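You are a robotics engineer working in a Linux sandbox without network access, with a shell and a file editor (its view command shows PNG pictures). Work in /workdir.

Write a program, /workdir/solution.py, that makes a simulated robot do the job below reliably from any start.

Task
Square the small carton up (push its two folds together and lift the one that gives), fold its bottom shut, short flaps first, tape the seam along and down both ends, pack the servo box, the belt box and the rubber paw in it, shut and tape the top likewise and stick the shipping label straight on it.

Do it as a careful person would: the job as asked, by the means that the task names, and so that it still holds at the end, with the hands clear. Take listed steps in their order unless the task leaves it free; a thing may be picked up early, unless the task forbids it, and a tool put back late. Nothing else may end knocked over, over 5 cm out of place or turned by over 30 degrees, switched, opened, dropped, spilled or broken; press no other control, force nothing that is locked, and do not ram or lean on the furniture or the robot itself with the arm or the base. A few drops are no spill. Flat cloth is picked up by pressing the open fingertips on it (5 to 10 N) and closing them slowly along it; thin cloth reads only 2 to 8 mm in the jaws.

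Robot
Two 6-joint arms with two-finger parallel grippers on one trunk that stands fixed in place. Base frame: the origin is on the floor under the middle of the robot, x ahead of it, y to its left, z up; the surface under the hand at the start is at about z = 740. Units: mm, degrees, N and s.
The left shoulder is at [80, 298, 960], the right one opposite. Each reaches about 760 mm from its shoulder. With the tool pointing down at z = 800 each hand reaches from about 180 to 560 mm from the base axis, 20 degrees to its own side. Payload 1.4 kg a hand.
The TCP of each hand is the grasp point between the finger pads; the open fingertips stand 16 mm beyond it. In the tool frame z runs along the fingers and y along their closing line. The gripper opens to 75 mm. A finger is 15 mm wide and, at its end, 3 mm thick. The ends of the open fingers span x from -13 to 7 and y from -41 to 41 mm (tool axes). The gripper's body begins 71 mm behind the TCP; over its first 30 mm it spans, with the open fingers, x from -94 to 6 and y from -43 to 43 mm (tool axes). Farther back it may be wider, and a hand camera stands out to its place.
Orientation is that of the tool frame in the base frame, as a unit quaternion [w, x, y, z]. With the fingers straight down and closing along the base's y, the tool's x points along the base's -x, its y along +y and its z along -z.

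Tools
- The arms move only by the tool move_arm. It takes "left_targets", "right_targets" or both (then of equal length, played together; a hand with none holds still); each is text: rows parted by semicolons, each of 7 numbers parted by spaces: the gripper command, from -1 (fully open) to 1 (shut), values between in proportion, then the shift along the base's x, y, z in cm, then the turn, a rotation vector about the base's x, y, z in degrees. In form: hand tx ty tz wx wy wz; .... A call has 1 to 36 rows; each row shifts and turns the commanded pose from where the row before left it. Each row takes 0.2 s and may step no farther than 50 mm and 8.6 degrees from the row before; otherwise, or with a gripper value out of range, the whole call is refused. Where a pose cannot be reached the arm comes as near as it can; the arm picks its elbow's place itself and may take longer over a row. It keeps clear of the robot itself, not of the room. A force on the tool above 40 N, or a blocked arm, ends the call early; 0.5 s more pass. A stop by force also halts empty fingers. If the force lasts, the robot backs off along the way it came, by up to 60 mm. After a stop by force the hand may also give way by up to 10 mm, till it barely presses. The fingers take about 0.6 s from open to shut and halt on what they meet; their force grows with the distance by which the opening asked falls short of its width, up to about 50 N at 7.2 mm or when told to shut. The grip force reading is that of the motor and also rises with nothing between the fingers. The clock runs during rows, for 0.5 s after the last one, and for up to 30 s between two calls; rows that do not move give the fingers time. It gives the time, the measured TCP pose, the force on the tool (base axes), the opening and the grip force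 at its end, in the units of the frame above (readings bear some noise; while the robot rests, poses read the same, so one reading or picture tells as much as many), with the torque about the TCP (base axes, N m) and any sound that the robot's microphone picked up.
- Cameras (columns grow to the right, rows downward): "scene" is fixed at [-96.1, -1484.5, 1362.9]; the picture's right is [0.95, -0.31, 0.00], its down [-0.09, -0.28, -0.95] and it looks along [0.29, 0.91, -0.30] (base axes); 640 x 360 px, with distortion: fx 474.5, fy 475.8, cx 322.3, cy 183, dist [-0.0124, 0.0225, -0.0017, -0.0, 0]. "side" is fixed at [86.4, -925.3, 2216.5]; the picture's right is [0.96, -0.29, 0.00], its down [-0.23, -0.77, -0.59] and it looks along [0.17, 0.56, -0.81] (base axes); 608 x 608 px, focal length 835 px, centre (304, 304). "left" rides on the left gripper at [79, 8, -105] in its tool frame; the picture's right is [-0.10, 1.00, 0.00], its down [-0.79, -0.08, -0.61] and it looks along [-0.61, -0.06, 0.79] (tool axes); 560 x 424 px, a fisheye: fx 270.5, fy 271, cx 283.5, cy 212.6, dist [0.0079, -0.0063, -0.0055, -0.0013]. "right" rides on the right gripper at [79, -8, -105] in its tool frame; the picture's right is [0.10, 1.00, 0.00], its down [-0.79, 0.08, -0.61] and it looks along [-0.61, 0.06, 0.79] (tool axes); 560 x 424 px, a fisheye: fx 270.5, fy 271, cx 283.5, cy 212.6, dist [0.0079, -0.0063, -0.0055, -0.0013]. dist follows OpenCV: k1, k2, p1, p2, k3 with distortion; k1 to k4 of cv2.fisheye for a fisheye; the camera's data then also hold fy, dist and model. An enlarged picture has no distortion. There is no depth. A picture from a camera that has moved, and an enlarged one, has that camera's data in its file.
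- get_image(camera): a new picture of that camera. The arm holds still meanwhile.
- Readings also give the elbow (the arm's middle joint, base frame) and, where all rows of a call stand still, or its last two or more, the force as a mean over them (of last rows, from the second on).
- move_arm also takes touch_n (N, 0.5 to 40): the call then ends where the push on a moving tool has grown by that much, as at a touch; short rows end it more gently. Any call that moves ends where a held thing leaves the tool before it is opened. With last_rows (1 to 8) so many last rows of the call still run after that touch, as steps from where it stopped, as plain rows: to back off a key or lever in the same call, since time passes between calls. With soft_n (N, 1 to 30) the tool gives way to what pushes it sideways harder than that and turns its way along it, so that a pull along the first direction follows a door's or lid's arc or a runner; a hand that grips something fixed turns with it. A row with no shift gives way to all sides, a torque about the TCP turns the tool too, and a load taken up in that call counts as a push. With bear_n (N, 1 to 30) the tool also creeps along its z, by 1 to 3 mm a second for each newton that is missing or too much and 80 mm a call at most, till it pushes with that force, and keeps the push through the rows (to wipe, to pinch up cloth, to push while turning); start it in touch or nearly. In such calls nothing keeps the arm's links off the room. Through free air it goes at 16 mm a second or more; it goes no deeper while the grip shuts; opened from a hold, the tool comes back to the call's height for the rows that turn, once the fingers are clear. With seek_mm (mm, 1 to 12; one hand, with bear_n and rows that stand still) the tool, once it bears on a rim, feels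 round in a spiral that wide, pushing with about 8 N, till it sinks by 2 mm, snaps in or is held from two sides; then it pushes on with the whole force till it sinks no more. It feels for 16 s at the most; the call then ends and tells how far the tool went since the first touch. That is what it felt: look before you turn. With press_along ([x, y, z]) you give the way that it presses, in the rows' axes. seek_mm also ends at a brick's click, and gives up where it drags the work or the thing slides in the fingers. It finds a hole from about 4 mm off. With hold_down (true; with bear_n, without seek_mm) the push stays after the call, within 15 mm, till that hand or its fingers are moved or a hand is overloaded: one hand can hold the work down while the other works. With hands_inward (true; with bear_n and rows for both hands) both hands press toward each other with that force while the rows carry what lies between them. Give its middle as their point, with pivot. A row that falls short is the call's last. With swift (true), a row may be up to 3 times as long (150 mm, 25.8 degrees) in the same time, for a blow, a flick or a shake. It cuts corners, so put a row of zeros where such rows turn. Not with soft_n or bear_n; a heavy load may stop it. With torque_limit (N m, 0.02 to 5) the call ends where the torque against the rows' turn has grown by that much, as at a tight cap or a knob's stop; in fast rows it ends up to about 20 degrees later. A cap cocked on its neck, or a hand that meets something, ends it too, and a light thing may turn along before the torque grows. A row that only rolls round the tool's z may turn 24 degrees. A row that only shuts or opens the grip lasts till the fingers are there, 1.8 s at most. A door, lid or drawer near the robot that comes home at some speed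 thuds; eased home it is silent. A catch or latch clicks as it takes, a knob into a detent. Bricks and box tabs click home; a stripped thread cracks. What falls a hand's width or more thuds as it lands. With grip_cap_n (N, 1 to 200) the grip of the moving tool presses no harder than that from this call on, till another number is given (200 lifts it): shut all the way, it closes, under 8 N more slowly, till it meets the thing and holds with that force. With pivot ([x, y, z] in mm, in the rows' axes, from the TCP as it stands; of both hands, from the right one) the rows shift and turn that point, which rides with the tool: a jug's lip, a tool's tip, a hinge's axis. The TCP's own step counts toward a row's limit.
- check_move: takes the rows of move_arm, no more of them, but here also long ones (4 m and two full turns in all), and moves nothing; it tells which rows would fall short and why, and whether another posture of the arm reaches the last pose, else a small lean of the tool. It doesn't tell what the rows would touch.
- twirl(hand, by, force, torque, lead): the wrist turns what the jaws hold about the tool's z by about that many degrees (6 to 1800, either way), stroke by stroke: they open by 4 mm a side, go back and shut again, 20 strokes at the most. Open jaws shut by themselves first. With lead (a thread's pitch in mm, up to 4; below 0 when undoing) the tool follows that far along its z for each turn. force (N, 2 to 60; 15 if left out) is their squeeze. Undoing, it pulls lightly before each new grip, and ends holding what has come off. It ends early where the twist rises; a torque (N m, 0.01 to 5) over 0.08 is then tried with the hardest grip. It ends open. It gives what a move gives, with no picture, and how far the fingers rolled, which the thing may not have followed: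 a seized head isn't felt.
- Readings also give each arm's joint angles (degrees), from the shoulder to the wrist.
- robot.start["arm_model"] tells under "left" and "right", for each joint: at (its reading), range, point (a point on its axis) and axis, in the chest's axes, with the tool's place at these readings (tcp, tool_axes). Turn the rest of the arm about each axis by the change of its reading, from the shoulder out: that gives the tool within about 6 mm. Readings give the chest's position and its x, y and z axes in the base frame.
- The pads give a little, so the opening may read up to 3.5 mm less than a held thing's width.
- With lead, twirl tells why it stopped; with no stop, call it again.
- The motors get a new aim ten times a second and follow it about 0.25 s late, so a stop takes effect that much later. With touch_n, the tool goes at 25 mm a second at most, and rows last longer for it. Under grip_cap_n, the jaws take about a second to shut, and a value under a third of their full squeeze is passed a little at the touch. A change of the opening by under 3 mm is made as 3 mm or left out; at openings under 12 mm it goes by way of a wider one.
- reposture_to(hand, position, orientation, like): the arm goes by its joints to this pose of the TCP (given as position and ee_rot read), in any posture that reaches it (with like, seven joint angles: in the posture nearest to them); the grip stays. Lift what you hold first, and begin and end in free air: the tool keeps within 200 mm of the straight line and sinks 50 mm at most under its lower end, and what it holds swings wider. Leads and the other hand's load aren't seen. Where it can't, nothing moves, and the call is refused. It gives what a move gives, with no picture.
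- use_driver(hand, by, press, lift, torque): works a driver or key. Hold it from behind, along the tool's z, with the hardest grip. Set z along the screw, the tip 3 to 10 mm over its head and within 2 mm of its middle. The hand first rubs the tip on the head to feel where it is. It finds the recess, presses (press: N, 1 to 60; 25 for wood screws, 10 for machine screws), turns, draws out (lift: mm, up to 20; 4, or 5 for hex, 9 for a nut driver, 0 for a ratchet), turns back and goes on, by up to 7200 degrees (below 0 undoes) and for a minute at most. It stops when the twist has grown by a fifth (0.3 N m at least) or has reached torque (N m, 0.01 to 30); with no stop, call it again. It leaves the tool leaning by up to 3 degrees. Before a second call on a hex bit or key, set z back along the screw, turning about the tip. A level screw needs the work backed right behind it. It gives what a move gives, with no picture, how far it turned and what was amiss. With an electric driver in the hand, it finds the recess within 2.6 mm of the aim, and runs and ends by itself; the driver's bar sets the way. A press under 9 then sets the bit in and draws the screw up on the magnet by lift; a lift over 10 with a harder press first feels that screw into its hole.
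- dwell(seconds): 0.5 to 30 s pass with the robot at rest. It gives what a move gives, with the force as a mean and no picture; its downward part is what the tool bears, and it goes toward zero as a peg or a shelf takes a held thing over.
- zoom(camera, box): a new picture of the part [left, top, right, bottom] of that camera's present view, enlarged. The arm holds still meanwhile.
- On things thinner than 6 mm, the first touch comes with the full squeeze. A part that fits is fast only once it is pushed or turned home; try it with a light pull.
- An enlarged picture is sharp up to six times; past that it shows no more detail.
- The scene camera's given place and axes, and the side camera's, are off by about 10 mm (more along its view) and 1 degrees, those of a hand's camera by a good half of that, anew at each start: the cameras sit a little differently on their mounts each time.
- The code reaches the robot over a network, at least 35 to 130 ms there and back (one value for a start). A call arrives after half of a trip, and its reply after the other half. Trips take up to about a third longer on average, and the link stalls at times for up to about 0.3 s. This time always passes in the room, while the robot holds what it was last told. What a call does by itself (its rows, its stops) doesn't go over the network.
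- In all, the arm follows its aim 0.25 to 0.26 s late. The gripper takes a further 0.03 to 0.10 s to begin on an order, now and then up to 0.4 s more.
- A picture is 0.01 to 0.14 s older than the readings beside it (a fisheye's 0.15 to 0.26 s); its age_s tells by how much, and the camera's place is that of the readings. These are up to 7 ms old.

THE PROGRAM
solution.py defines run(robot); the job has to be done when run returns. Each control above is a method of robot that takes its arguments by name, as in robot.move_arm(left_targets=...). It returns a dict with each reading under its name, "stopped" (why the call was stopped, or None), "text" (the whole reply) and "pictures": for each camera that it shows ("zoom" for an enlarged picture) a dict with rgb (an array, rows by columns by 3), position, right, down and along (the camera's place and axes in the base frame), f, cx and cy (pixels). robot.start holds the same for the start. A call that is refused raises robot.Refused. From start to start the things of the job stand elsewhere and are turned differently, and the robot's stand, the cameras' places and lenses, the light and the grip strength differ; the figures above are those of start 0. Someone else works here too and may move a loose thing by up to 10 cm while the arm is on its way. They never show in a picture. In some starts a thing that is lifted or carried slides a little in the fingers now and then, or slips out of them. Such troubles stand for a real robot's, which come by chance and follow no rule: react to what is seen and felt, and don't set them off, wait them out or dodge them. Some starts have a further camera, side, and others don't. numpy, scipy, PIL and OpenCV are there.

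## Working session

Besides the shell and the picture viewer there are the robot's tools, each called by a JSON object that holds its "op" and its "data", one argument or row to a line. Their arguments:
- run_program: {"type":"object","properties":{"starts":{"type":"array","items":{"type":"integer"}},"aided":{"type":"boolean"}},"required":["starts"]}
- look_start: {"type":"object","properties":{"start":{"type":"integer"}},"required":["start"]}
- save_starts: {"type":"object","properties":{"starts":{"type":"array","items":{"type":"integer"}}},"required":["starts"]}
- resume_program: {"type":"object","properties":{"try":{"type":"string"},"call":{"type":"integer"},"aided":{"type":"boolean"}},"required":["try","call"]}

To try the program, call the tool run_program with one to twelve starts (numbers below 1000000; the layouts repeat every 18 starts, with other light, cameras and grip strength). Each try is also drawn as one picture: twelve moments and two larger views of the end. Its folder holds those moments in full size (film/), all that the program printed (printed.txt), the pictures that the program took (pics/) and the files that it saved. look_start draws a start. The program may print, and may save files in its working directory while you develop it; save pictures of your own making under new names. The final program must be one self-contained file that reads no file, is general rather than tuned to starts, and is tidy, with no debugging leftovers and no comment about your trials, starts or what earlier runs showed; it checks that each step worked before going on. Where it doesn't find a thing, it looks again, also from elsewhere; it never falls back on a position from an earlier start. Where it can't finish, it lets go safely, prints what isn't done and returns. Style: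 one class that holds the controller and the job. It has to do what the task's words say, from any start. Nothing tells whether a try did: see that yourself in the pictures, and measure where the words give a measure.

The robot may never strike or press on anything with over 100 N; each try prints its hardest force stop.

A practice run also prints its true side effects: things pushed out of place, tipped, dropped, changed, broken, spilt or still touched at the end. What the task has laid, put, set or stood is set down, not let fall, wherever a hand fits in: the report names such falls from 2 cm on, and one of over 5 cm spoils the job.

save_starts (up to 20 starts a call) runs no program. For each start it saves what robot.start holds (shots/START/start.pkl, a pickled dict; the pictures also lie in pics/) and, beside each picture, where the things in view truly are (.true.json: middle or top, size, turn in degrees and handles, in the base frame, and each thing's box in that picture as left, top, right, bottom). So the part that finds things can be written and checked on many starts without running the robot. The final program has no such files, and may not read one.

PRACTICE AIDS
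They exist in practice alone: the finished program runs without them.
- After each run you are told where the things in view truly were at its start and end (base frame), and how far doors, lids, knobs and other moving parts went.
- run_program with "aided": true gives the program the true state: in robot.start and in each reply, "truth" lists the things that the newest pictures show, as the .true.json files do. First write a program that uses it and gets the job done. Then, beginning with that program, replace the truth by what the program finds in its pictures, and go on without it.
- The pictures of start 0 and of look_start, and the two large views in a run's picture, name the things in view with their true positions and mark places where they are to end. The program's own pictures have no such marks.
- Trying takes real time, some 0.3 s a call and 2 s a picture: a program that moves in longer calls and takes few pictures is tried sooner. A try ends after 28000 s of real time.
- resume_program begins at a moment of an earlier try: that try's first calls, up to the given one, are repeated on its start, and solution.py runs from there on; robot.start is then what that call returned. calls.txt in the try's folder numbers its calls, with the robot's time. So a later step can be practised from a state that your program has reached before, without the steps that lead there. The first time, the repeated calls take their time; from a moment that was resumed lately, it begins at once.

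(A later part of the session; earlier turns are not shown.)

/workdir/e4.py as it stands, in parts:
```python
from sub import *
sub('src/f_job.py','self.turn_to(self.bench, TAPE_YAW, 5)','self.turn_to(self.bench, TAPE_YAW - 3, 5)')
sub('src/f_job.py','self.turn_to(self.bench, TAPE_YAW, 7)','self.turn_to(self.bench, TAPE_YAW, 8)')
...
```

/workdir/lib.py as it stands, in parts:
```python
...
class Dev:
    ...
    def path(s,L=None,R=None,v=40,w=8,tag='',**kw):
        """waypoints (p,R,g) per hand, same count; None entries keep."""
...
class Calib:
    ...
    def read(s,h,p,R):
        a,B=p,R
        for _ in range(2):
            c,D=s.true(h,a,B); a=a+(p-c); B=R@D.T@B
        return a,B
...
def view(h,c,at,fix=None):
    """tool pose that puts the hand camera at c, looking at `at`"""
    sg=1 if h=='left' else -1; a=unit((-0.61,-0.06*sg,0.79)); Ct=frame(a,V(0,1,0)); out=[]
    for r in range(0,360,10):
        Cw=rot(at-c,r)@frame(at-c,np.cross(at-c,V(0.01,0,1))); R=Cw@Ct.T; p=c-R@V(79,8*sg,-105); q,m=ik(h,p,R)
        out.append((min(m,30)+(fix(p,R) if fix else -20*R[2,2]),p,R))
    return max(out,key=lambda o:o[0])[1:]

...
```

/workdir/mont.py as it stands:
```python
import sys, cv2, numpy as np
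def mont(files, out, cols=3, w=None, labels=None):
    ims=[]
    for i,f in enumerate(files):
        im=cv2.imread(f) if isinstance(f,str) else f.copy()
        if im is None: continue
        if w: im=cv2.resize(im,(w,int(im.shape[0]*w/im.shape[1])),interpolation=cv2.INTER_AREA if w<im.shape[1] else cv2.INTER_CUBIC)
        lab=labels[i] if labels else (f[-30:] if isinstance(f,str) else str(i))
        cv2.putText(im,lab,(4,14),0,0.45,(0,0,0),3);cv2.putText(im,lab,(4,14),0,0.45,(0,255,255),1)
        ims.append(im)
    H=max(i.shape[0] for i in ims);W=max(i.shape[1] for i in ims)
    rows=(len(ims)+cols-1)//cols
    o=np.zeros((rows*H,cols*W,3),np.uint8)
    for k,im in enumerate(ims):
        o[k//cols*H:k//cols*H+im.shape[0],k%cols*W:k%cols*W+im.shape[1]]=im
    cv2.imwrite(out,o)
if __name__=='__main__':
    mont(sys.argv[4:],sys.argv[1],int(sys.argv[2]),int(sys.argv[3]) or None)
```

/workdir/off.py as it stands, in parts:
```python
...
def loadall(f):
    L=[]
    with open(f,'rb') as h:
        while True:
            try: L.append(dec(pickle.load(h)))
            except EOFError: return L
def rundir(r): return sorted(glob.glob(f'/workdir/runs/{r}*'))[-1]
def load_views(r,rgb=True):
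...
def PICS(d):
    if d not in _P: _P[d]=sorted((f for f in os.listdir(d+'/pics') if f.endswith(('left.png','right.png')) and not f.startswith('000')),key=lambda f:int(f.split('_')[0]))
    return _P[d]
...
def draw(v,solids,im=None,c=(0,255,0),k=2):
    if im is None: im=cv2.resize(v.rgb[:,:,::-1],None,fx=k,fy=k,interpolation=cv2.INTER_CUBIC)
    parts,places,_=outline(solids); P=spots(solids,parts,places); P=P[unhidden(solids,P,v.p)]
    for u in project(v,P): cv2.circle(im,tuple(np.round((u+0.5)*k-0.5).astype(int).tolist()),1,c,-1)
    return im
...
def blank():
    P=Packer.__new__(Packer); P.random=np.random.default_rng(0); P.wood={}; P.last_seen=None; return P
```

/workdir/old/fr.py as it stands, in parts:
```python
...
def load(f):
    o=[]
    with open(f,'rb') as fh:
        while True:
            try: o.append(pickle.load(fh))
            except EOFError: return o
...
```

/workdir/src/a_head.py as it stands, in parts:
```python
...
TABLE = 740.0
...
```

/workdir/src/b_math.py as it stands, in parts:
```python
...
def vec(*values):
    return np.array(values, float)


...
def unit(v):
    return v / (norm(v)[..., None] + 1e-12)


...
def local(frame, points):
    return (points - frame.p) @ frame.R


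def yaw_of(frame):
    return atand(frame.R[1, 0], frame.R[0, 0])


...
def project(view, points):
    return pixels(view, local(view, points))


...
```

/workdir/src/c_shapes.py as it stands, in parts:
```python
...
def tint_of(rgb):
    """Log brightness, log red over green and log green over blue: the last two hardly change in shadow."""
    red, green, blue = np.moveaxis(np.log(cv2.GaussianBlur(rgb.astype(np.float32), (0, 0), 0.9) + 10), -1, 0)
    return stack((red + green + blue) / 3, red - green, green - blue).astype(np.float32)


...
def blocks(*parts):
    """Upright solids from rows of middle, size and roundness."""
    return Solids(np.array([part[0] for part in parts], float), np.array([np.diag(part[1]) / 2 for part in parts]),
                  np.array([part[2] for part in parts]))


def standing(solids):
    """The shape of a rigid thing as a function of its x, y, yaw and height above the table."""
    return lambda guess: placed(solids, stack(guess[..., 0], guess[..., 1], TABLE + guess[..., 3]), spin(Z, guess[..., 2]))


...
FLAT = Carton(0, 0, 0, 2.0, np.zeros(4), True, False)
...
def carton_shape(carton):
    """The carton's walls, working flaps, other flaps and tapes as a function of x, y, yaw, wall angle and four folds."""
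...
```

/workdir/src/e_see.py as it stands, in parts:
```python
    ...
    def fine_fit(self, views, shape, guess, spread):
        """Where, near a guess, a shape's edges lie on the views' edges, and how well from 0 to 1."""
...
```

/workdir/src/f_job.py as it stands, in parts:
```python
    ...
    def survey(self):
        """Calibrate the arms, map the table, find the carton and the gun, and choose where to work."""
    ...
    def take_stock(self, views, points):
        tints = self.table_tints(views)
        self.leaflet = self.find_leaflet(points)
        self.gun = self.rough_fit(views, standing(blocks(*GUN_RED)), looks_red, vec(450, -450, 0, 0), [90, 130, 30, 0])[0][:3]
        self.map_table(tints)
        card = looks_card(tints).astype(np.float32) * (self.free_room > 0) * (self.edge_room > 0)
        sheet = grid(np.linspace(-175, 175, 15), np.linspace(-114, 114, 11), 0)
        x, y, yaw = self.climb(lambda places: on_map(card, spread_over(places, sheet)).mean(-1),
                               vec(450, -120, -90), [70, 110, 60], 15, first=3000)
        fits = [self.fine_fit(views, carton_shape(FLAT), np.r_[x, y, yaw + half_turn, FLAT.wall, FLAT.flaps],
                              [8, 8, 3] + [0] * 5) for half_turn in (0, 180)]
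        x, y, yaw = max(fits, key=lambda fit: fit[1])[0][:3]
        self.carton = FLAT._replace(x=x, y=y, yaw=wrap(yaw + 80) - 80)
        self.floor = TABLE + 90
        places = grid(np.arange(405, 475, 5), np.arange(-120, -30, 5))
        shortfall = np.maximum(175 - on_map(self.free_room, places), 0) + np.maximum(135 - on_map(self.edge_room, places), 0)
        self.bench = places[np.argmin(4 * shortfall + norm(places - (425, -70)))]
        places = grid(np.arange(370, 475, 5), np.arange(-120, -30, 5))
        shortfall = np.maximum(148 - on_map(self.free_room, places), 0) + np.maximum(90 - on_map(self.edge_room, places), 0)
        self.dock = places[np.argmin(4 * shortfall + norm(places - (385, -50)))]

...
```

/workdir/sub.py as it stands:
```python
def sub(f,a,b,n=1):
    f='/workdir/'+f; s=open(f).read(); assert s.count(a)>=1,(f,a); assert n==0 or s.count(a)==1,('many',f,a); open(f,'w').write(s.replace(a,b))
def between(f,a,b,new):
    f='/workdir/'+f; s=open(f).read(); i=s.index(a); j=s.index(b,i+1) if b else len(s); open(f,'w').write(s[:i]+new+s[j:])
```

{"op": "run_program", "data": {
  "starts": [25,31,24,33,28,35],
  "aided": true
}}

```text
start 25: the program did not end by itself; ended at 138 s after 46 calls; force stops 0; side effects: none; picture: runs/070_start25/film.png
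truly, at the start (base frame, mm): small carton middle [489.0, -31.0, 742.0], turned -83.0 degrees; servo box middle [396.0, 315.0, 764.0], turned -91.0 degrees; small carton inside top [447.0, -37.0, 818.0], turned -83.0 degrees; belt box middle [475.0, 258.0, 761.0], turned -96.0 degrees; rubber paw middle [391.0, 211.0, 764.0], turned 86.0 degrees; shipping label middle [657.0, 262.0, 815.0], turned -120.0 degrees; small carton left bottom flap middle [403.0, -7.0, 748.0], turned to 0.0 degrees (shut 90.0, open 0.0); small carton front bottom flap middle [404.0, -42.0, 742.0], turned to 0.0 degrees (shut 90.0, open 0.0); small carton back bottom flap middle [423.0, -191.0, 751.0], turned to 0.0 degrees (shut 90.0, open 0.0); small carton left wall middle [485.0, 4.0, 748.0], turned to 2.0 degrees (shut 90.0, open 0.0); small carton right bottom flap middle [431.0, -225.0, 744.0], turned to -0.0 degrees (shut 90.0, open 0.0); shop rag middle [133.0, 822.0, 961.0], its own corners [[244.0, 708.0, 961.0], [249.0, 926.0, 961.0], [29.0, 932.0, 961.0], [24.0, 714.0, 961.0]], 100% lying open; top tool chest drawer middle [-50.0, 667.0, 872.0], slid to 0.0 (shut 0.0, open 375.0); small carton back wall middle [508.0, -180.0, 751.0], turned to 178.0 degrees (shut 90.0, open 0.0); small carton right wall middle [513.0, -215.0, 744.0], turned to 2.0 degrees (shut 90.0, open 0.0); small carton left top flap middle [566.0, 14.0, 748.0], turned to 0.0 degrees (shut 90.0, open 0.0)
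truly, at the end (base frame, mm): small carton middle [489.0, -31.0, 742.0], turned -83.0 degrees; servo box middle [396.0, 315.0, 764.0], turned -91.0 degrees; small carton inside top [447.0, -37.0, 818.0], turned -83.0 degrees; belt box middle [475.0, 258.0, 761.0], turned -96.0 degrees; rubber paw middle [391.0, 211.0, 764.0], turned 86.0 degrees; shipping label middle [657.0, 262.0, 815.0], turned -120.0 degrees; small carton back bottom flap middle [423.0, -191.0, 751.0], turned to 0.0 degrees (shut 90.0, open 0.0); small carton left bottom flap middle [403.0, -7.0, 748.0], turned to 0.0 degrees (shut 90.0, open 0.0); small carton right bottom flap middle [431.0, -225.0, 744.0], turned to -0.0 degrees (shut 90.0, open 0.0); small carton left wall middle [485.0, 4.0, 748.0], turned to 2.0 degrees (shut 90.0, open 0.0); small carton front bottom flap middle [404.0, -42.0, 742.0], turned to 0.0 degrees (shut 90.0, open 0.0); small carton back wall middle [508.0, -180.0, 751.0], turned to 178.0 degrees (shut 90.0, open 0.0); small carton right wall middle [513.0, -215.0, 744.0], turned to 2.0 degrees (shut 90.0, open 0.0); small carton left top flap middle [566.0, 14.0, 748.0], turned to 0.0 degrees (shut 90.0, open 0.0); small carton back top flap middle [594.0, -169.0, 751.0], turned to 0.0 degrees (shut 90.0, open 0.0); small carton right top flap middle [595.0, -204.0, 744.0], turned to -0.0 degrees (shut 90.0, open 0.0)
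truly, parts that move: small carton left bottom flap turns from 90 (shut) to 0 (open) degrees: 0 at the start, 0 to 0 on the way, 0 at the end; small carton front bottom flap turns from 90 (shut) to 0 (open) degrees: 0 at the start, 0 to 0 on the way, 0 at the end; small carton back bottom flap turns from 90 (shut) to 0 (open) degrees: 0 at the start, 0 to 0 on the way, 0 at the end; small carton left wall turns from 90 (shut) to 0 (open) degrees: 2 at the start, 2 to 2 on the way, 2 at the end; small carton right bottom flap turns from 90 (shut) to 0 (open) degrees: -0 at the start, -0 to -0 on the way, -0 at the end; top tool chest drawer slides from 0 (shut) to 375 (open) mm: 0 at the start, 0 to 0 on the way, 0 at the end; small carton back wall turns from 90 (shut) to 0 (open) degrees: 178 at the start, 178 to 178 on the way, 178 at the end; small carton right wall turns from 90 (shut) to 0 (open) degrees: 2 at the start, 2 to 2 on the way, 2 at the end

start 31: the program ran to its end; ended at 162 s after 62 calls; force stops 0; side effects: none; picture: runs/070_start31/film.png
truly, at the start (base frame, mm): small carton middle [450.0, -66.0, 742.0], turned -80.0 degrees; servo box middle [404.0, 185.0, 764.0], turned 78.0 degrees; small carton inside top [408.0, -73.0, 818.0], turned -80.0 degrees; belt box middle [338.0, 256.0, 761.0], turned 73.0 degrees; rubber paw middle [429.0, 286.0, 764.0], turned -105.0 degrees; shipping label middle [559.0, 215.0, 815.0], turned -64.0 degrees; order board middle [381.0, 245.0, 744.0], turned 75.0 degrees; small carton left bottom flap middle [363.0, -45.0, 748.0], turned to 0.0 degrees (shut 90.0, open 0.0); small carton front bottom flap middle [365.0, -81.0, 742.0], turned to 0.0 degrees (shut 90.0,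 open 0.0); small carton back bottom flap middle [391.0, -228.0, 751.0], turned to 0.0 degrees (shut 90.0, open 0.0); small carton left wall middle [444.0, -31.0, 748.0], turned to 2.0 degrees (shut 90.0, open 0.0); small carton right bottom flap middle [401.0, -262.0, 744.0], turned to -0.0 degrees (shut 90.0, open 0.0); small carton back wall middle [476.0, -214.0, 751.0], turned to 178.0 degrees (shut 90.0, open 0.0); label feeder middle [582.0, 226.0, 777.0], turned -64.0 degrees; small carton left top flap middle [525.0, -17.0, 748.0], turned to 0.0 degrees (shut 90.0, open 0.0); small carton right wall middle [482.0, -248.0, 744.0], turned to 2.0 degrees (shut 90.0, open 0.0)
truly, at the end (base frame, mm): small carton middle [450.0, -66.0, 742.0], turned -80.0 degrees; servo box middle [404.0, 185.0, 764.0], turned 78.0 degrees; small carton inside top [408.0, -73.0, 818.0], turned -80.0 degrees; belt box middle [338.0, 256.0, 761.0], turned 73.0 degrees; rubber paw middle [429.0, 286.0, 764.0], turned -105.0 degrees; shipping label middle [559.0, 215.0, 815.0], turned -64.0 degrees; order board middle [381.0, 245.0, 744.0], turned 75.0 degrees; label feeder middle [582.0, 226.0, 777.0], turned -64.0 degrees; small carton left top flap middle [525.0, -17.0, 748.0], turned to 0.0 degrees (shut 90.0, open 0.0); small carton left wall middle [444.0, -31.0, 748.0], turned to 2.0 degrees (shut 90.0, open 0.0); small carton back bottom flap middle [391.0, -228.0, 751.0], turned to 0.0 degrees (shut 90.0, open 0.0); small carton right bottom flap middle [401.0, -262.0, 744.0], turned to -0.0 degrees (shut 90.0, open 0.0); small carton back wall middle [476.0, -214.0, 751.0], turned to 178.0 degrees (shut 90.0, open 0.0); small carton right wall middle [482.0, -248.0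, 744.0], turned to 2.0 degrees (shut 90.0, open 0.0); small carton front top flap middle [535.0, -51.0, 742.0], turned to 0.0 degrees (shut 90.0, open 0.0); small carton left bottom flap middle [363.0, -45.0, 748.0], turned to 0.0 degrees (shut 90.0, open 0.0)
truly, parts that move: small carton left bottom flap turns from 90 (shut) to 0 (open) degrees: 0 at the start, 0 to 0 on the way, 0 at the end; small carton front bottom flap turns from 90 (shut) to 0 (open) degrees: 0 at the start, 0 to 0 on the way, 0 at the end; small carton back bottom flap turns from 90 (shut) to 0 (open) degrees: 0 at the start, 0 to 0 on the way, 0 at the end; small carton left wall turns from 90 (shut) to 0 (open) degrees: 2 at the start, 2 to 2 on the way, 2 at the end; small carton right bottom flap turns from 90 (shut) to 0 (open) degrees: -0 at the start, -0 to -0 on the way, -0 at the end; small carton back wall turns from 90 (shut) to 0 (open) degrees: 178 at the start, 178 to 178 on the way, 178 at the end; small carton left top flap turns from 90 (shut) to 0 (open) degrees: 0 at the start, 0 to 0 on the way, 0 at the end; small carton right wall turns from 90 (shut) to 0 (open) degrees: 2 at the start, 2 to 2 on the way, 2 at the end

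start 24: the program ran to its end; ended at 169 s after 65 calls; force stops 0; side effects: none; picture: runs/070_start24/film.png
truly, at the start (base frame, mm): small carton middle [481.0, -59.0, 742.0], turned -98.0 degrees; servo box middle [397.0, 209.0, 764.0], turned 69.0 degrees; small carton inside top [439.0, -53.0, 818.0], turned -98.0 degrees; belt box middle [343.0, 290.0, 761.0], turned 64.0 degrees; rubber paw middle [437.0, 305.0, 764.0], turned -114.0 degrees; shipping label middle [577.0, 178.0, 815.0], turned -95.0 degrees; small carton front bottom flap middle [396.0, -47.0, 742.0], turned to 0.0 degrees (shut 90.0, open 0.0); small carton left bottom flap middle [404.0, -13.0, 748.0], turned to 0.0 degrees (shut 90.0, open 0.0); small carton back bottom flap middle [375.0, -196.0, 751.0], turned to 0.0 degrees (shut 90.0, open 0.0); order board middle [383.0, 272.0, 744.0], turned 66.0 degrees; small carton right bottom flap middle [374.0, -231.0, 744.0], turned to -0.0 degrees (shut 90.0, open 0.0); small carton left wall middle [486.0, -24.0, 748.0], turned to 2.0 degrees (shut 90.0, open 0.0); small carton back wall middle [461.0, -207.0, 751.0], turned to 178.0 degrees (shut 90.0, open 0.0); small carton right wall middle [456.0, -242.0, 744.0], turned to 2.0 degrees (shut 90.0, open 0.0); small carton left top flap middle [567.0, -35.0, 748.0], turned to 0.0 degrees (shut 90.0, open 0.0); small carton front top flap middle [567.0, -70.0, 742.0], turned to 0.0 degrees (shut 90.0, open 0.0)
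truly, at the end (base frame, mm): small carton middle [481.0, -59.0, 742.0], turned -98.0 degrees; servo box middle [397.0, 209.0, 764.0], turned 69.0 degrees; small carton inside top [439.0, -53.0, 818.0], turned -98.0 degrees; belt box middle [343.0, 290.0, 761.0], turned 64.0 degrees; rubber paw middle [437.0, 305.0, 764.0], turned -114.0 degrees; shipping label middle [577.0, 178.0, 815.0], turned -95.0 degrees; label feeder middle [603.0, 176.0, 777.0], turned -95.0 degrees; order board middle [383.0, 272.0, 744.0], turned 66.0 degrees; small carton left wall middle [486.0, -24.0, 748.0], turned to 2.0 degrees (shut 90.0, open 0.0); small carton left bottom flap middle [404.0, -13.0, 748.0], turned to 0.0 degrees (shut 90.0, open 0.0); small carton back bottom flap middle [375.0, -196.0, 751.0], turned to 0.0 degrees (shut 90.0, open 0.0); small carton back wall middle [461.0, -207.0, 751.0], turned to 178.0 degrees (shut 90.0, open 0.0); small carton right bottom flap middle [374.0, -231.0, 744.0], turned to -0.0 degrees (shut 90.0, open 0.0); small carton right wall middle [456.0, -242.0, 744.0], turned to 2.0 degrees (shut 90.0, open 0.0); small carton left top flap middle [567.0, -35.0, 748.0], turned to 0.0 degrees (shut 90.0, open 0.0); small carton front bottom flap middle [396.0, -47.0, 742.0], turned to 0.0 degrees (shut 90.0, open 0.0)
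truly, parts that move: small carton front bottom flap turns from 90 (shut) to 0 (open) degrees: 0 at the start, 0 to 0 on the way, 0 at the end; small carton left bottom flap turns from 90 (shut) to 0 (open) degrees: 0 at the start, 0 to 0 on the way, 0 at the end; small carton back bottom flap turns from 90 (shut) to 0 (open) degrees: 0 at the start, 0 to 0 on the way, 0 at the end; small carton right bottom flap turns from 90 (shut) to 0 (open) degrees: -0 at the start, -0 to -0 on the way, -0 at the end; small carton left wall turns from 90 (shut) to 0 (open) degrees: 2 at the start, 2 to 2 on the way, 2 at the end; small carton back wall turns from 90 (shut) to 0 (open) degrees: 178 at the start, 178 to 178 on the way, 178 at the end; small carton right wall turns from 90 (shut) to 0 (open) degrees: 2 at the start, 2 to 2 on the way, 2 at the end; small carton left top flap turns from 90 (shut) to 0 (open) degrees: 0 at the start, 0 to 0 on the way, 0 at the end

start 33: the program ran to its end; ended at 165 s after 61 calls; force stops 0; side effects: none; picture: runs/070_start33/film.png
truly, at the start (base frame, mm): small carton middle [447.0, -85.0, 742.0], turned -97.0 degrees; servo box middle [377.0, 294.0, 764.0], turned -86.0 degrees; small carton inside top [406.0, -80.0, 818.0], turned -97.0 degrees; belt box middle [460.0, 244.0, 761.0], turned -91.0 degrees; rubber paw middle [381.0, 190.0, 764.0], turned 91.0 degrees; shipping label middle [586.0, 211.0, 815.0], turned -72.0 degrees; small carton left bottom flap middle [370.0, -40.0, 748.0], turned to 0.0 degrees (shut 90.0, open 0.0); small carton front bottom flap middle [362.0, -75.0, 742.0], turned to 0.0 degrees (shut 90.0, open 0.0); order board middle [416.0, 243.0, 744.0], turned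 -89.0 degrees; small carton left wall middle [452.0, -51.0, 748.0], turned to 2.0 degrees (shut 90.0, open 0.0); small carton back bottom flap middle [343.0, -223.0, 751.0], turned to 0.0 degrees (shut 90.0, open 0.0); small carton right bottom flap middle [342.0, -259.0, 744.0], turned to -0.0 degrees (shut 90.0, open 0.0); small carton back wall middle [429.0, -234.0, 751.0], turned to 178.0 degrees (shut 90.0, open 0.0); small carton left top flap middle [534.0, -61.0, 748.0], turned to 0.0 degrees (shut 90.0, open 0.0); small carton front top flap middle [533.0, -96.0, 742.0], turned to 0.0 degrees (shut 90.0, open 0.0); small carton right wall middle [424.0, -269.0, 744.0], turned to 2.0 degrees (shut 90.0, open 0.0)
truly, at the end (base frame, mm): small carton middle [447.0, -85.0, 742.0], turned -97.0 degrees; servo box middle [377.0, 294.0, 764.0], turned -86.0 degrees; small carton inside top [406.0, -80.0, 818.0], turned -97.0 degrees; belt box middle [460.0, 244.0, 761.0], turned -91.0 degrees; rubber paw middle [381.0, 190.0, 764.0], turned 91.0 degrees; shipping label middle [586.0, 211.0, 815.0], turned -72.0 degrees; order board middle [416.0, 243.0, 744.0], turned -89.0 degrees; label feeder middle [610.0, 219.0, 777.0], turned -72.0 degrees; small carton back bottom flap middle [343.0, -223.0, 751.0], turned to 0.0 degrees (shut 90.0, open 0.0); small carton back wall middle [429.0, -234.0, 751.0], turned to 178.0 degrees (shut 90.0, open 0.0); small carton right bottom flap middle [342.0, -259.0, 744.0], turned to -0.0 degrees (shut 90.0, open 0.0); small carton right wall middle [424.0, -269.0, 744.0], turned to 2.0 degrees (shut 90.0, open 0.0); small carton left wall middle [452.0, -51.0, 748.0], turned to 2.0 degrees (shut 90.0, open 0.0); small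 carton left top flap middle [534.0, -61.0, 748.0], turned to 0.0 degrees (shut 90.0, open 0.0); small carton left bottom flap middle [370.0, -40.0, 748.0], turned to 0.0 degrees (shut 90.0, open 0.0); small carton back top flap middle [514.0, -245.0, 751.0], turned to 0.0 degrees (shut 90.0, open 0.0)
truly, parts that move: small carton left bottom flap turns from 90 (shut) to 0 (open) degrees: 0 at the start, 0 to 0 on the way, 0 at the end; small carton front bottom flap turns from 90 (shut) to 0 (open) degrees: 0 at the start, 0 to 0 on the way, 0 at the end; small carton left wall turns from 90 (shut) to 0 (open) degrees: 2 at the start, 2 to 2 on the way, 2 at the end; small carton back bottom flap turns from 90 (shut) to 0 (open) degrees: 0 at the start, 0 to 0 on the way, 0 at the end; small carton right bottom flap turns from 90 (shut) to 0 (open) degrees: -0 at the start, -0 to -0 on the way, -0 at the end; small carton back wall turns from 90 (shut) to 0 (open) degrees: 178 at the start, 178 to 178 on the way, 178 at the end; small carton left top flap turns from 90 (shut) to 0 (open) degrees: 0 at the start, 0 to 0 on the way, 0 at the end; small carton front top flap turns from 90 (shut) to 0 (open) degrees: 0 at the start, 0 to 0 on the way, 0 at the end

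start 28: the program ran to its end; ended at 165 s after 61 calls; force stops 0; side effects: none; picture: runs/070_start28/film.png
truly, at the start (base frame, mm): small carton middle [418.0, -88.0, 742.0], turned -109.0 degrees; servo box middle [379.0, 203.0, 764.0], turned -173.0 degrees; small carton inside top [378.0, -75.0, 818.0], turned -109.0 degrees; belt box middle [332.0, 118.0, 761.0], turned -178.0 degrees; rubber paw middle [275.0, 194.0, 764.0], turned 4.0 degrees; shipping label middle [532.0, 199.0, 815.0], turned -113.0 degrees; small carton left bottom flap middle [351.0, -29.0, 748.0], turned to 0.0 degrees (shut 90.0, open 0.0); small carton front bottom flap middle [336.0, -61.0, 742.0], turned to 0.0 degrees (shut 90.0, open 0.0); small carton back bottom flap middle [289.0, -203.0, 751.0], turned to 0.0 degrees (shut 90.0, open 0.0); small carton left wall middle [430.0, -55.0, 748.0], turned to 2.0 degrees (shut 90.0, open 0.0); small carton right bottom flap middle [281.0, -237.0, 744.0], turned to -0.0 degrees (shut 90.0, open 0.0); small carton back wall middle [371.0, -230.0, 751.0], turned to 178.0 degrees (shut 90.0, open 0.0); order board middle [329.0, 161.0, 744.0], turned -176.0 degrees; small carton right wall middle [360.0, -264.0, 744.0], turned to 2.0 degrees (shut 90.0, open 0.0); small carton left top flap middle [508.0, -81.0, 748.0], turned to 0.0 degrees (shut 90.0, open 0.0); small carton front top flap middle [500.0, -115.0, 742.0], turned to 0.0 degrees (shut 90.0, open 0.0)
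truly, at the end (base frame, mm): small carton middle [418.0, -88.0, 742.0], turned -109.0 degrees; servo box middle [379.0, 203.0, 764.0], turned -173.0 degrees; small carton inside top [378.0, -75.0, 818.0], turned -109.0 degrees; belt box middle [332.0, 118.0, 761.0], turned -178.0 degrees; rubber paw middle [275.0, 194.0, 764.0], turned 4.0 degrees; shipping label middle [532.0, 199.0, 815.0], turned -113.0 degrees; label feeder middle [556.0, 189.0, 777.0], turned -113.0 degrees; order board middle [329.0, 161.0, 744.0], turned -176.0 degrees; small carton back wall middle [371.0, -230.0, 751.0], turned to 178.0 degrees (shut 90.0, open 0.0); small carton right wall middle [360.0, -264.0, 744.0], turned to 2.0 degrees (shut 90.0, open 0.0); small carton back bottom flap middle [289.0, -203.0, 751.0], turned to 0.0 degrees (shut 90.0, open 0.0); teal t-shirt middle [589.0, 429.0, 772.0], its own corners (two of the hem, then the upper outer ends) [[504.0, 415.0, 742.0], [581.0, 433.0, 741.0], [637.0, 331.0, 741.0], [532.0, 503.0, 741.0]], the middle of its top edge [679.0, 402.0, 742.0], 20% lying open; small carton right bottom flap middle [281.0, -237.0, 744.0], turned to -0.0 degrees (shut 90.0, open 0.0); small carton back top flap middle [453.0, -258.0, 751.0], turned to 0.0 degrees (shut 90.0, open 0.0); small carton right top flap middle [438.0, -290.0, 744.0], turned to -0.0 degrees (shut 90.0, open 0.0); small carton left bottom flap middle [351.0, -29.0, 748.0], turned to 0.0 degrees (shut 90.0, open 0.0)
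truly, parts that move: small carton left bottom flap turns from 90 (shut) to 0 (open) degrees: 0 at the start, 0 to 0 on the way, 0 at the end; small carton front bottom flap turns from 90 (shut) to 0 (open) degrees: 0 at the start, 0 to 0 on the way, 0 at the end; small carton back bottom flap turns from 90 (shut) to 0 (open) degrees: 0 at the start, 0 to 0 on the way, 0 at the end; small carton left wall turns from 90 (shut) to 0 (open) degrees: 2 at the start, 2 to 2 on the way, 2 at the end; small carton right bottom flap turns from 90 (shut) to 0 (open) degrees: -0 at the start, -0 to -0 on the way, -0 at the end; small carton back wall turns from 90 (shut) to 0 (open) degrees: 178 at the start, 178 to 178 on the way, 178 at the end; small carton right wall turns from 90 (shut) to 0 (open) degrees: 2 at the start, 2 to 2 on the way, 2 at the end; small carton left top flap turns from 90 (shut) to 0 (open) degrees: 0 at the start, 0 to 0 on the way, 0 at the end

start 35: the program ran to its end; ended at 164 s after 61 calls; force stops 0; side effects: none; picture: runs/070_start35/film.png
truly, at the start (base frame, mm): servo box middle [446.0, 312.0, 764.0], turned 87.0 degrees; small carton inside top [456.0, 43.0, 818.0], turned -106.0 degrees; belt box middle [369.0, 371.0, 761.0], turned 82.0 degrees; rubber paw middle [454.0, 415.0, 764.0], turned -96.0 degrees; shipping label middle [601.0, 333.0, 815.0], turned -114.0 degrees; small carton back bottom flap middle [372.0, -88.0, 751.0], turned to 0.0 degrees (shut 90.0, open 0.0); small carton front bottom flap middle [413.0, 56.0, 742.0], turned to 0.0 degrees (shut 90.0, open 0.0); small carton left bottom flap middle [427.0, 88.0, 748.0], turned to 0.0 degrees (shut 90.0, open 0.0); small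 carton right bottom flap middle [366.0, -123.0, 744.0], turned to -0.0 degrees (shut 90.0, open 0.0); order board middle [413.0, 367.0, 744.0], turned 84.0 degrees; small carton back wall middle [455.0, -112.0, 751.0], turned to 178.0 degrees (shut 90.0, open 0.0); small carton left wall middle [506.0, 65.0, 748.0], turned to 2.0 degrees (shut 90.0, open 0.0); small carton right wall middle [445.0, -146.0, 744.0], turned to 2.0 degrees (shut 90.0, open 0.0); small carton back top flap middle [538.0, -136.0, 751.0], turned to 0.0 degrees (shut 90.0, open 0.0); small carton front top flap middle [579.0, 8.0, 742.0], turned to 0.0 degrees (shut 90.0, open 0.0); small carton left top flap middle [585.0, 42.0, 748.0], turned to 0.0 degrees (shut 90.0, open 0.0)
truly, at the end (base frame, mm): small carton middle [496.0, 32.0, 742.0], turned -106.0 degrees; servo box middle [446.0, 312.0, 764.0], turned 87.0 degrees; small carton inside top [456.0, 43.0, 818.0], turned -106.0 degrees; belt box middle [369.0, 371.0, 761.0], turned 82.0 degrees; rubber paw middle [454.0, 415.0, 764.0], turned -96.0 degrees; shipping label middle [601.0, 333.0, 815.0], turned -114.0 degrees; order board middle [413.0, 367.0, 744.0], turned 84.0 degrees; label feeder middle [624.0, 323.0, 777.0], turned -114.0 degrees; small carton back wall middle [455.0, -112.0, 751.0], turned to 178.0 degrees (shut 90.0, open 0.0); small carton back bottom flap middle [372.0, -88.0, 751.0], turned to 0.0 degrees (shut 90.0, open 0.0); small carton right wall middle [445.0, -146.0, 744.0], turned to 2.0 degrees (shut 90.0, open 0.0); small carton right bottom flap middle [366.0, -123.0, 744.0], turned to -0.0 degrees (shut 90.0, open 0.0); teal t-shirt middle [689.0, 529.0, 772.0], its own corners (two of the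 hem, then the upper outer ends) [[604.0, 515.0, 742.0], [681.0, 533.0, 741.0], [737.0, 431.0, 741.0], [632.0, 603.0, 741.0]], the middle of its top edge [779.0, 502.0, 742.0], 20% lying open; small carton back top flap middle [538.0, -136.0, 751.0], turned to 0.0 degrees (shut 90.0, open 0.0); small carton right top flap middle [524.0, -169.0, 744.0], turned to -0.0 degrees (shut 90.0, open 0.0); small carton front bottom flap middle [413.0, 56.0, 742.0], turned to 0.0 degrees (shut 90.0, open 0.0)
truly, parts that move: small carton back bottom flap turns from 90 (shut) to 0 (open) degrees: 0 at the start, 0 to 0 on the way, 0 at the end; small carton front bottom flap turns from 90 (shut) to 0 (open) degrees: 0 at the start, 0 to 0 on the way, 0 at the end; small carton left bottom flap turns from 90 (shut) to 0 (open) degrees: 0 at the start, 0 to 0 on the way, 0 at the end; small carton right bottom flap turns from 90 (shut) to 0 (open) degrees: -0 at the start, -0 to -0 on the way, -0 at the end; small carton back wall turns from 90 (shut) to 0 (open) degrees: 178 at the start, 178 to 178 on the way, 178 at the end; small carton left wall turns from 90 (shut) to 0 (open) degrees: 2 at the start, 2 to 2 on the way, 2 at the end; small carton right wall turns from 90 (shut) to 0 (open) degrees: 2 at the start, 2 to 2 on the way, 2 at the end; small carton back top flap turns from 90 (shut) to 0 (open) degrees: 0 at the start, 0 to 0 on the way, 0 at the end
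```

```bash
cd /workdir; tail -5 runs/070_start25/printed.txt | cut -c1-200; tail -4 runs/070_start25/notes.txt | cut -c1-150; cat > t20.py <<'EOF'
exec(open('/workdir/off.py').read())
ims=[]
for d in sorted(glob.glob('/workdir/runs/070*'))[:6]:
    V=[v for v in load_views(os.path.basename(d)) if v.tag=='close']
    if not V: continue
    sg=loadall(d+'/state_2.pk')[0]['sights']['label']
    for v in V:
        im=draw(v,standing(blocks(((0,0,0),(114,76,0.3),False)))(np.r_[sg.p[:2],yaw_of(sg),75]),k=1.5)
        u=project(v,sg.p-30*sg.R[:,0])*1.5; ims.append(cv2.getRectSubPix(im,(440,250),(float(u[0]),float(u[1]))))
cv2.imwrite('/workdir/v/a.png',np.vstack([np.hstack(ims[i:i+3]) for i in range(0,len(ims),3)]))
EOF
python3 t20.py
```

```text
bench [430. -70.] gun [ 542.4 -396.4  -19.1] carton 494 -94 -81
42   gun True 527 -393 -20 ([529.0, -406.0, 769.0], -22.0, 0)
```

View /workdir/v/a.png

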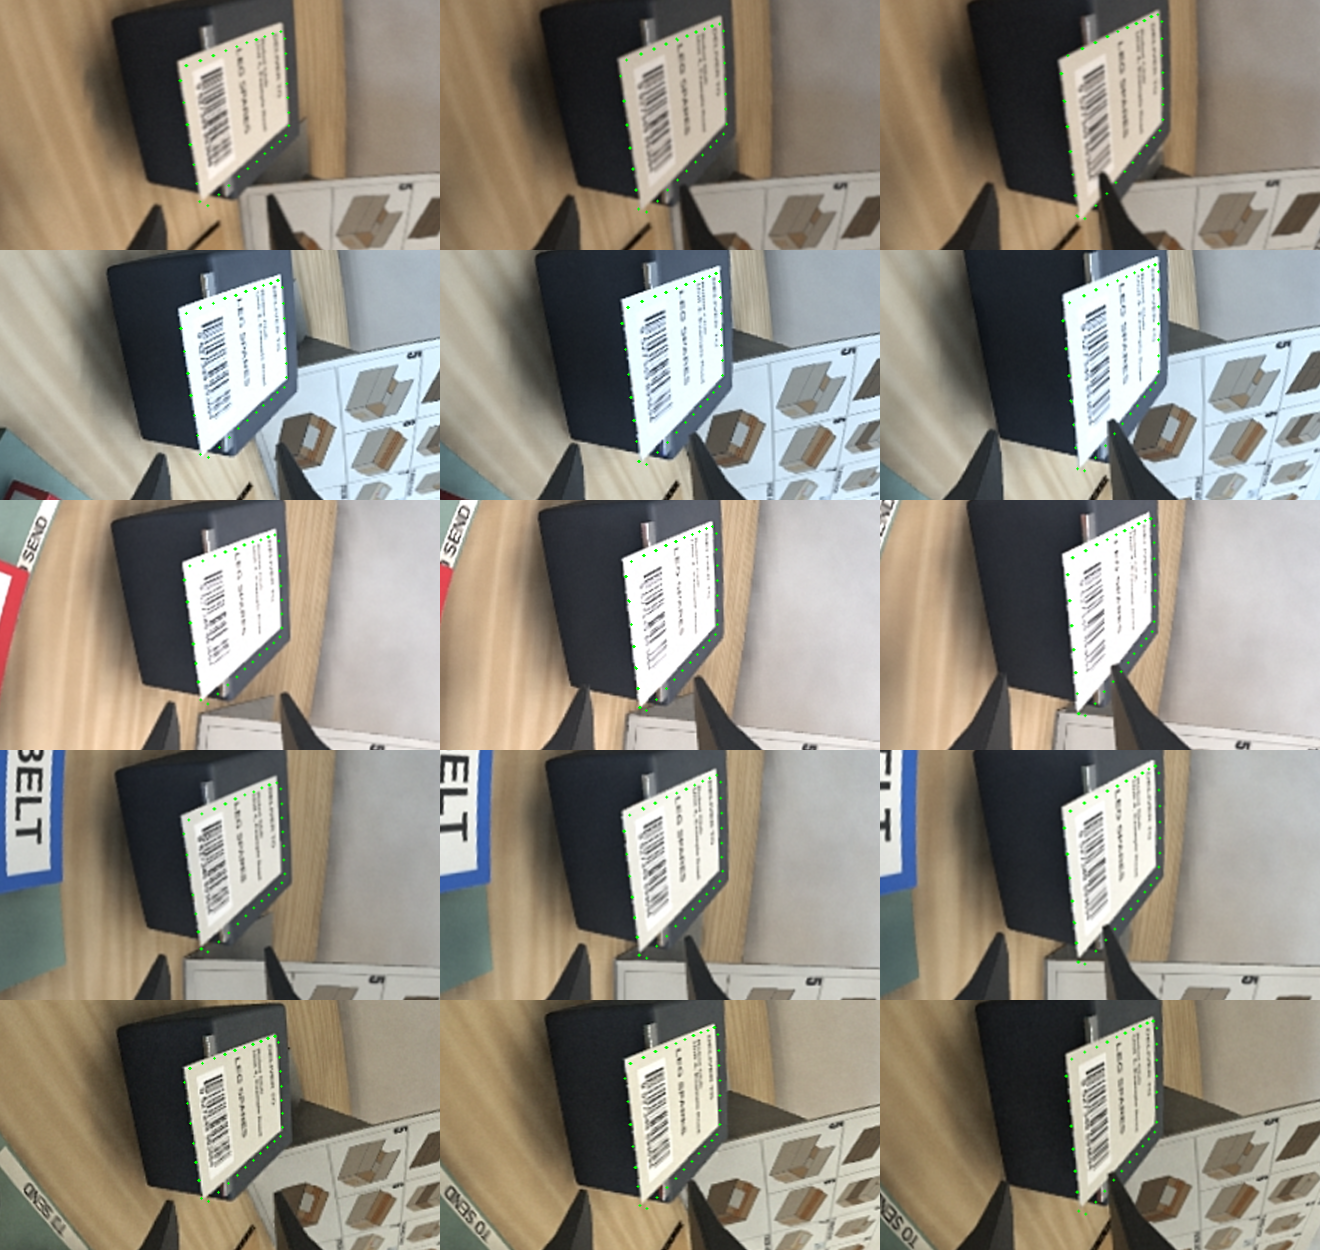

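```bash
cd /workdir; ls -la runs/070_start25 | head -20; tail -6 runs/070_start25/calls.txt | cut -c1-160; ls runs/070_start25/pics | tail -4; cat runs/070_start25/printed.txt | wc -c; free -m; nproc
```

```text
total 1872
drwxr-xr-x  4 agent agent    4096 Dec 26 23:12 .
drwxr-xr-x 88 agent agent    4096 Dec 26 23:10 ..
-rw-r--r--  1 agent agent   79021 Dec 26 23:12 calls.pk
-rw-r--r--  1 agent agent     891 Jan  1  1970 calls.txt
drwxr-xr-x  2 agent agent    4096 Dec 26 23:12 film
-rw-r--r--  1 agent agent 1523109 Jan  1  1970 film.png
-rw-r--r--  1 agent agent     126 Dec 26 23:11 notes.txt
drwxr-xr-x  2 agent agent    4096 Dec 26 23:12 pics
-rw-r--r--  1 agent agent       0 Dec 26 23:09 printed.txt
-rw-r--r--  1 agent agent  110226 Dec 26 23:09 solution.py
-rw-r--r--  1 agent agent   22647 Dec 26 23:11 survey.pk
-rw-r--r--  1 agent agent  149471 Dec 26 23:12 views.pk
41 130.4 s move_arm
42 130.5 s get_image
43 135.6 s move_arm
44 138.0 s move_arm
45 138.1 s get_image
46 138.2 s get_image
060_left.json
060_left.png
061_right.json
061_right.png
0
               total        used        free      shared  buff/cache   available
Mem:            3984         351        3485          13         369        3633
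Swap:              0           0           0
2
```

```bash
cd /workdir; cat > t21.py <<'EOF'
exec(open('/workdir/off.py').read())
import resource
def rss(t): print(t,'peak MB',resource.getrusage(resource.RUSAGE_SELF).ru_maxrss//1024,'cpu',round(time.process_time(),1),flush=True)
r=sys.argv[1]; calls=loadall(rundir(r)+'/calls.pk'); pics=PICS(rundir(r))
class Replay:
    class Refused(Exception): pass
    def __init__(s): s.start=pickle.load(open(f'/workdir/shots/{sys.argv[2]}/start.pkl','rb')); s.i=0; s.k=0
    def __getattr__(s,name):
        def call(**k):
            c=calls[s.i]; s.i+=1; assert c['name']==name,(c['name'],name); R=dict(c['reply'])
            if name=='get_image':
                f=rundir(r)+'/pics/'+pics[s.k]; s.k+=1; J=json.load(open(f[:-3]+'json')); J={a:np.array(b) if isinstance(b,list) else b for a,b in J.items()}; J['rgb']=cv2.imread(f)[:,:,::-1].copy(); R['pictures']={k['camera']:J}
            return R
        return call
class M(Packer): pass
for n in ('calibrate','take_stock','see_gun','fit_carton','search_carton','table_tints','rough_fit'):
    def w(n):
        def f(s,*a,**k):
            o=getattr(Packer,n)(s,*a,**k); rss(n); return o
        return f
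    setattr(M,n,w(n))
rss('start'); P=M(Replay()); P.survey(); print(P.carton)
EOF
python3 t21.py 070_start25 7 2>&1 | tail -20; cat runs/070_start25/pics/060_left.json | head -c 600; dmesg 2>/dev/null | tail -3; cat /sys/fs/cgroup/memory.max /sys/fs/cgroup/memory.events /sys/fs/cgroup/memory.peak 2>/dev/null
```

```text
start peak MB 79 cpu 0.7
calibrate peak MB 246 cpu 25.0
table_tints peak MB 246 cpu 25.4
rough_fit peak MB 246 cpu 25.7
take_stock peak MB 721 cpu 30.5
rough_fit peak MB 727 cpu 30.6
see_gun peak MB 753 cpu 30.7
search_carton peak MB 808 cpu 32.4
fit_carton peak MB 808 cpu 32.4
Carton(x=np.float64(491.8005121859428), y=np.float64(-94.26720839617506), yaw=np.float64(-81.14520978207388), wall=np.float64(2.0), flaps=array([0., 0., 0., 0.]), lying=True, shut=False, taped=False)
{"position": [342.6, 87.7, 1049.3], "right": [0.7821, 0.6231, 0.0123], "down": [0.3168, -0.4144, 0.8532], "along": [0.5368, -0.6633, -0.5214], "f": 270.5, "cx": 283.5, "cy": 212.6, "fy": 271.0, "dist": [0.0079, -0.0063, -0.0055, -0.0013], "model": "fisheye", "age_s": 0.244}
```

```bash
cd /workdir; cat > t22.py <<'EOF'
exec(open('/workdir/off.py').read())
for d in sorted(glob.glob('/workdir/runs/068*'))[int(sys.argv[1])::2]:
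    r=os.path.basename(d); V=load_views(r,rgb=False)[:18]
    for v in V: v.rgb=cv2.imread(v.file)[:,:,::-1].copy(); v.clear=cv2.imdecode(v.clear,0); v.tint=tint_of(v.rgb)
    c=loadall(d+'/state_1.pk')[0]['carton']; P=blank(); out=[]
    mid=vec(c.x,c.y,TABLE); W=sorted(V,key=lambda view: unit(view.p-mid)@view.R[:,2])
    for n in (18,8,5):
        f=[P.fine_fit(W[:n],carton_shape(FLAT),np.r_[c.x+4,c.y-4,c.yaw+h+1,FLAT.wall,FLAT.flaps],[8,8,3]+[0]*5)[1] for h in (0,180)]; out.append(f'{n}: {f[0]:.3f} {f[1]:.3f}')
    print(r,*out,flush=True)
EOF
python3 t22.py 0 & python3 t22.py 1; wait
```

```text
068_start19 18: 0.276 0.185 8: 0.278 0.201 5: 0.277 0.213
068_start20 18: 0.284 0.201 8: 0.288 0.209 5: 0.296 0.225
068_start21 18: 0.293 0.215 8: 0.293 0.213 5: 0.308 0.215
068_start22 18: 0.303 0.217 8: 0.301 0.207 5: 0.326 0.228
068_start24 18: 0.304 0.199 8: 0.299 0.201 5: 0.304 0.225
068_start26 18: 0.256 0.194 8: 0.264 0.201 5: 0.275 0.212
068_start25 18: 0.305 0.220 8: 0.317 0.230 5: 0.322 0.240
068_start28 18: 0.301 0.176 8: 0.300 0.179 5: 0.296 0.177
068_start27 18: 0.312 0.208 8: 0.313 0.202 5: 0.324 0.225
068_start30 18: 0.252 0.166 8: 0.269 0.186 5: 0.312 0.228
068_start29 18: 0.329 0.199 8: 0.334 0.211 5: 0.340 0.225
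068_start31 18: 0.320 0.197 8: 0.337 0.213 5: 0.353 0.225
```

```bash
cd /workdir; cat > e5.py <<'EOF'
from sub import *
sub('src/f_job.py',"        fits = [self.fine_fit(views, carton_shape(FLAT)","        views = sorted(views, key=lambda view: unit(view.p - vec(x, y, TABLE)) @ view.R[:, 2])[:6]\n        fits = [self.fine_fit(views, carton_shape(FLAT)")
EOF
python3 e5.py; python3 t21.py 070_start25 7 2>&1 | tail -3 | cut -c1-100; cat > t23.py <<'EOF'
exec(open('/workdir/off.py').read())
ims=[]; P=blank()
for d in sorted(glob.glob('/workdir/runs/070*'))[:6]:
    V=[v for v in load_views(os.path.basename(d)) if v.tag=='close']
    if not V: continue
    sg=loadall(d+'/state_2.pk')[0]['sights']['label']; out=[]
    for v in V:
        sh=standing(blocks(((0,0,0),(114,76,0.3),False))); g=np.r_[sg.p[:2],yaw_of(sg),75]
        f,sc=P.fine_fit([v],sh,g,[6,6,1,6]); out.append(f'{local(sg,vec(f[0],f[1],TABLE+f[3]))} {f[2]-g[2]:.1f} s{sc:.2f}')
        im=draw(v,sh(f),k=2.5); u=project(v,sg.p-30*sg.R[:,0])*2.5; ims.append(cv2.getRectSubPix(im,(330,400),(float(u[0]),float(u[1]))))
    print(os.path.basename(d),*out,sep=' | ')
cv2.imwrite('/workdir/v/a.png',np.hstack(ims[1::3][:4]))
EOF
python3 t23.py; for r in 24 25 27; do grep "take_label" runs/068_start$r/moves.txt | cut -c1-110 | head -12; echo; done
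```

```text
search_carton peak MB 449 cpu 30.1
fit_carton peak MB 449 cpu 30.1
Carton(x=np.float64(491.80296232316067), y=np.float64(-94.20466188095206), yaw=np.float64(-81.146018
070_start24 | [ 0.   5.  -0.4] 1.2 s0.60 | [-0.   3.9 -0. ] 1.3 s0.62 | [-0.1  1.4 -0.3] 1.2 s0.62
070_start28 | [-0.9  4.1  0.5] 0.0 s0.54 | [-0.7  4.7  1. ] 0.2 s0.54 | [-0.5  4.6  0.7] 0.1 s0.57
070_start31 | [ 2.3  3.  -2. ] 0.3 s0.54 | [ 1.6  2.6 -2.2] 0.4 s0.55 | [ 2.6  2.6 -3. ] 0.7 s0.56
070_start33 | [ 3.9  3.  -3.9] 0.4 s0.57 | [ 4.6  2.7 -3.7] 0.7 s0.59 | [ 5.5  2.2 -4.2] 0.3 s0.57
070_start35 | [ 4.   0.8 -3. ] -0.1 s0.55 | [ 5.4  1.8 -3.1] -0.1 s0.52 | [ 4.7  1.8 -2.6] -0.2 s0.54
820 take_label | l at 475 194 827 miss 5 1 -4 lag 3 1 -3 -0 0 0 F -0 -1 1 w 30.1 
821 take_label | l at 485 195 815 miss 3 -1 -0 lag 6 0 -3 -0 0 -0 F -3 0 2 w 30.1 
822 take_label | l at 488 195 816 miss -0 -0 -1 lag 6 -0 -3 -0 0 -0 F -1 0 1 w 30.1 
823 take_label | l at 509 191 817 miss -1 2 -2 lag 5 1 -4 -0 0 -0 F -2 0 2 w 30.1 
824 take_label | l at 525 191 817 miss -1 1 -2 lag 5 2 -6 0 0 -0 F -1 0 1 w 30.1 
825 take_label | l at 525 192 814 miss -0 -0 1 lag 4 1 -6 -0 1 -0 F -2 -0 1 w 30.1 
827 take_label | l at 439 198 905 miss -4 -1 5 lag 4 1 -6 -0 1 -0 F 0 1 0 w 0.3 

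837 take_label | l at 564 320 823 miss 1 -3 0 lag 1 -2 0 -0 -0 -0 F -1 0 2 w 30.0 
838 take_label | l at 571 313 813 miss 2 1 2 lag 3 -1 2 -0 -0 -0 F -3 -1 3 w 30.0 
839 take_label | l at 573 313 815 miss -1 1 -0 lag 2 -1 2 -0 -0 -0 F -3 0 2 w 30.0 
840 take_label | l at 592 304 818 miss -2 -1 -3 lag 1 -1 0 -0 -0 -0 F -4 -0 2 w 30.0 
841 take_label | l at 606 296 818 miss -0 0 -3 lag 1 -1 -2 -0 0 -0 F -3 -0 1 w 30.0 
842 take_label | l at 605 295 813 miss 0 0 2 lag 1 -1 -1 -0 0 0 F -4 -0 2 w 30.0 
843 take_label | l at 605 296 813 miss 0 -0 2 lag 1 -1 1 -0 0 -0 F 0 -0 -1 w 30.0 
844 take_label | l at 604 296 810 miss 1 -0 5 lag 2 -1 5 -0 -0 -0 F -2 -0 1 w 30.0 
856 take_label | l at 563 321 811 miss 6 -0 12 lag 4 -0 9 -0 -2 -0 F -2 1 2 w 30.0 
857 take_label | l at 573 317 811 miss 2 0 4 lag 6 0 12 -0 -2 -0 F -3 -0 2 w 30.0 
858 take_label | l at 575 316 812 miss 1 1 3 lag 6 1 14 -0 -2 -0 F -1 0 1 w 30.0 
859 take_label | l at 575 317 813 miss 0 1 2 lag 7 2 16 -0 -3 -0 F -1 1 1 w 30.0 

852 take_label | l at 545 325 822 miss 3 -1 1 lag 2 -1 1 -0 -1 -0 F -1 -0 2 w 29.9 
853 take_label | l at 556 323 815 miss 1 0 0 lag 3 -1 1 -0 -1 -0 F -2 0 2 w 29.9 
854 take_label | l at 578 322 819 miss -2 -1 -4 lag 2 -1 -1 -0 -1 -0 F -3 1 2 w 29.9 
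855 take_label | l at 594 320 818 miss -1 1 -3 lag 2 -0 -3 -0 -0 0 F -2 -1 2 w 29.9 
856 take_label | l at 593 320 815 miss -0 0 -0 lag 1 -0 -3 -0 -0 0 F -1 1 1 w 29.9 
858 take_label | l at 506 325 906 miss -3 2 4 lag 1 -0 -3 -0 -0 0 F 3 -0 -2 w 0.3 
```

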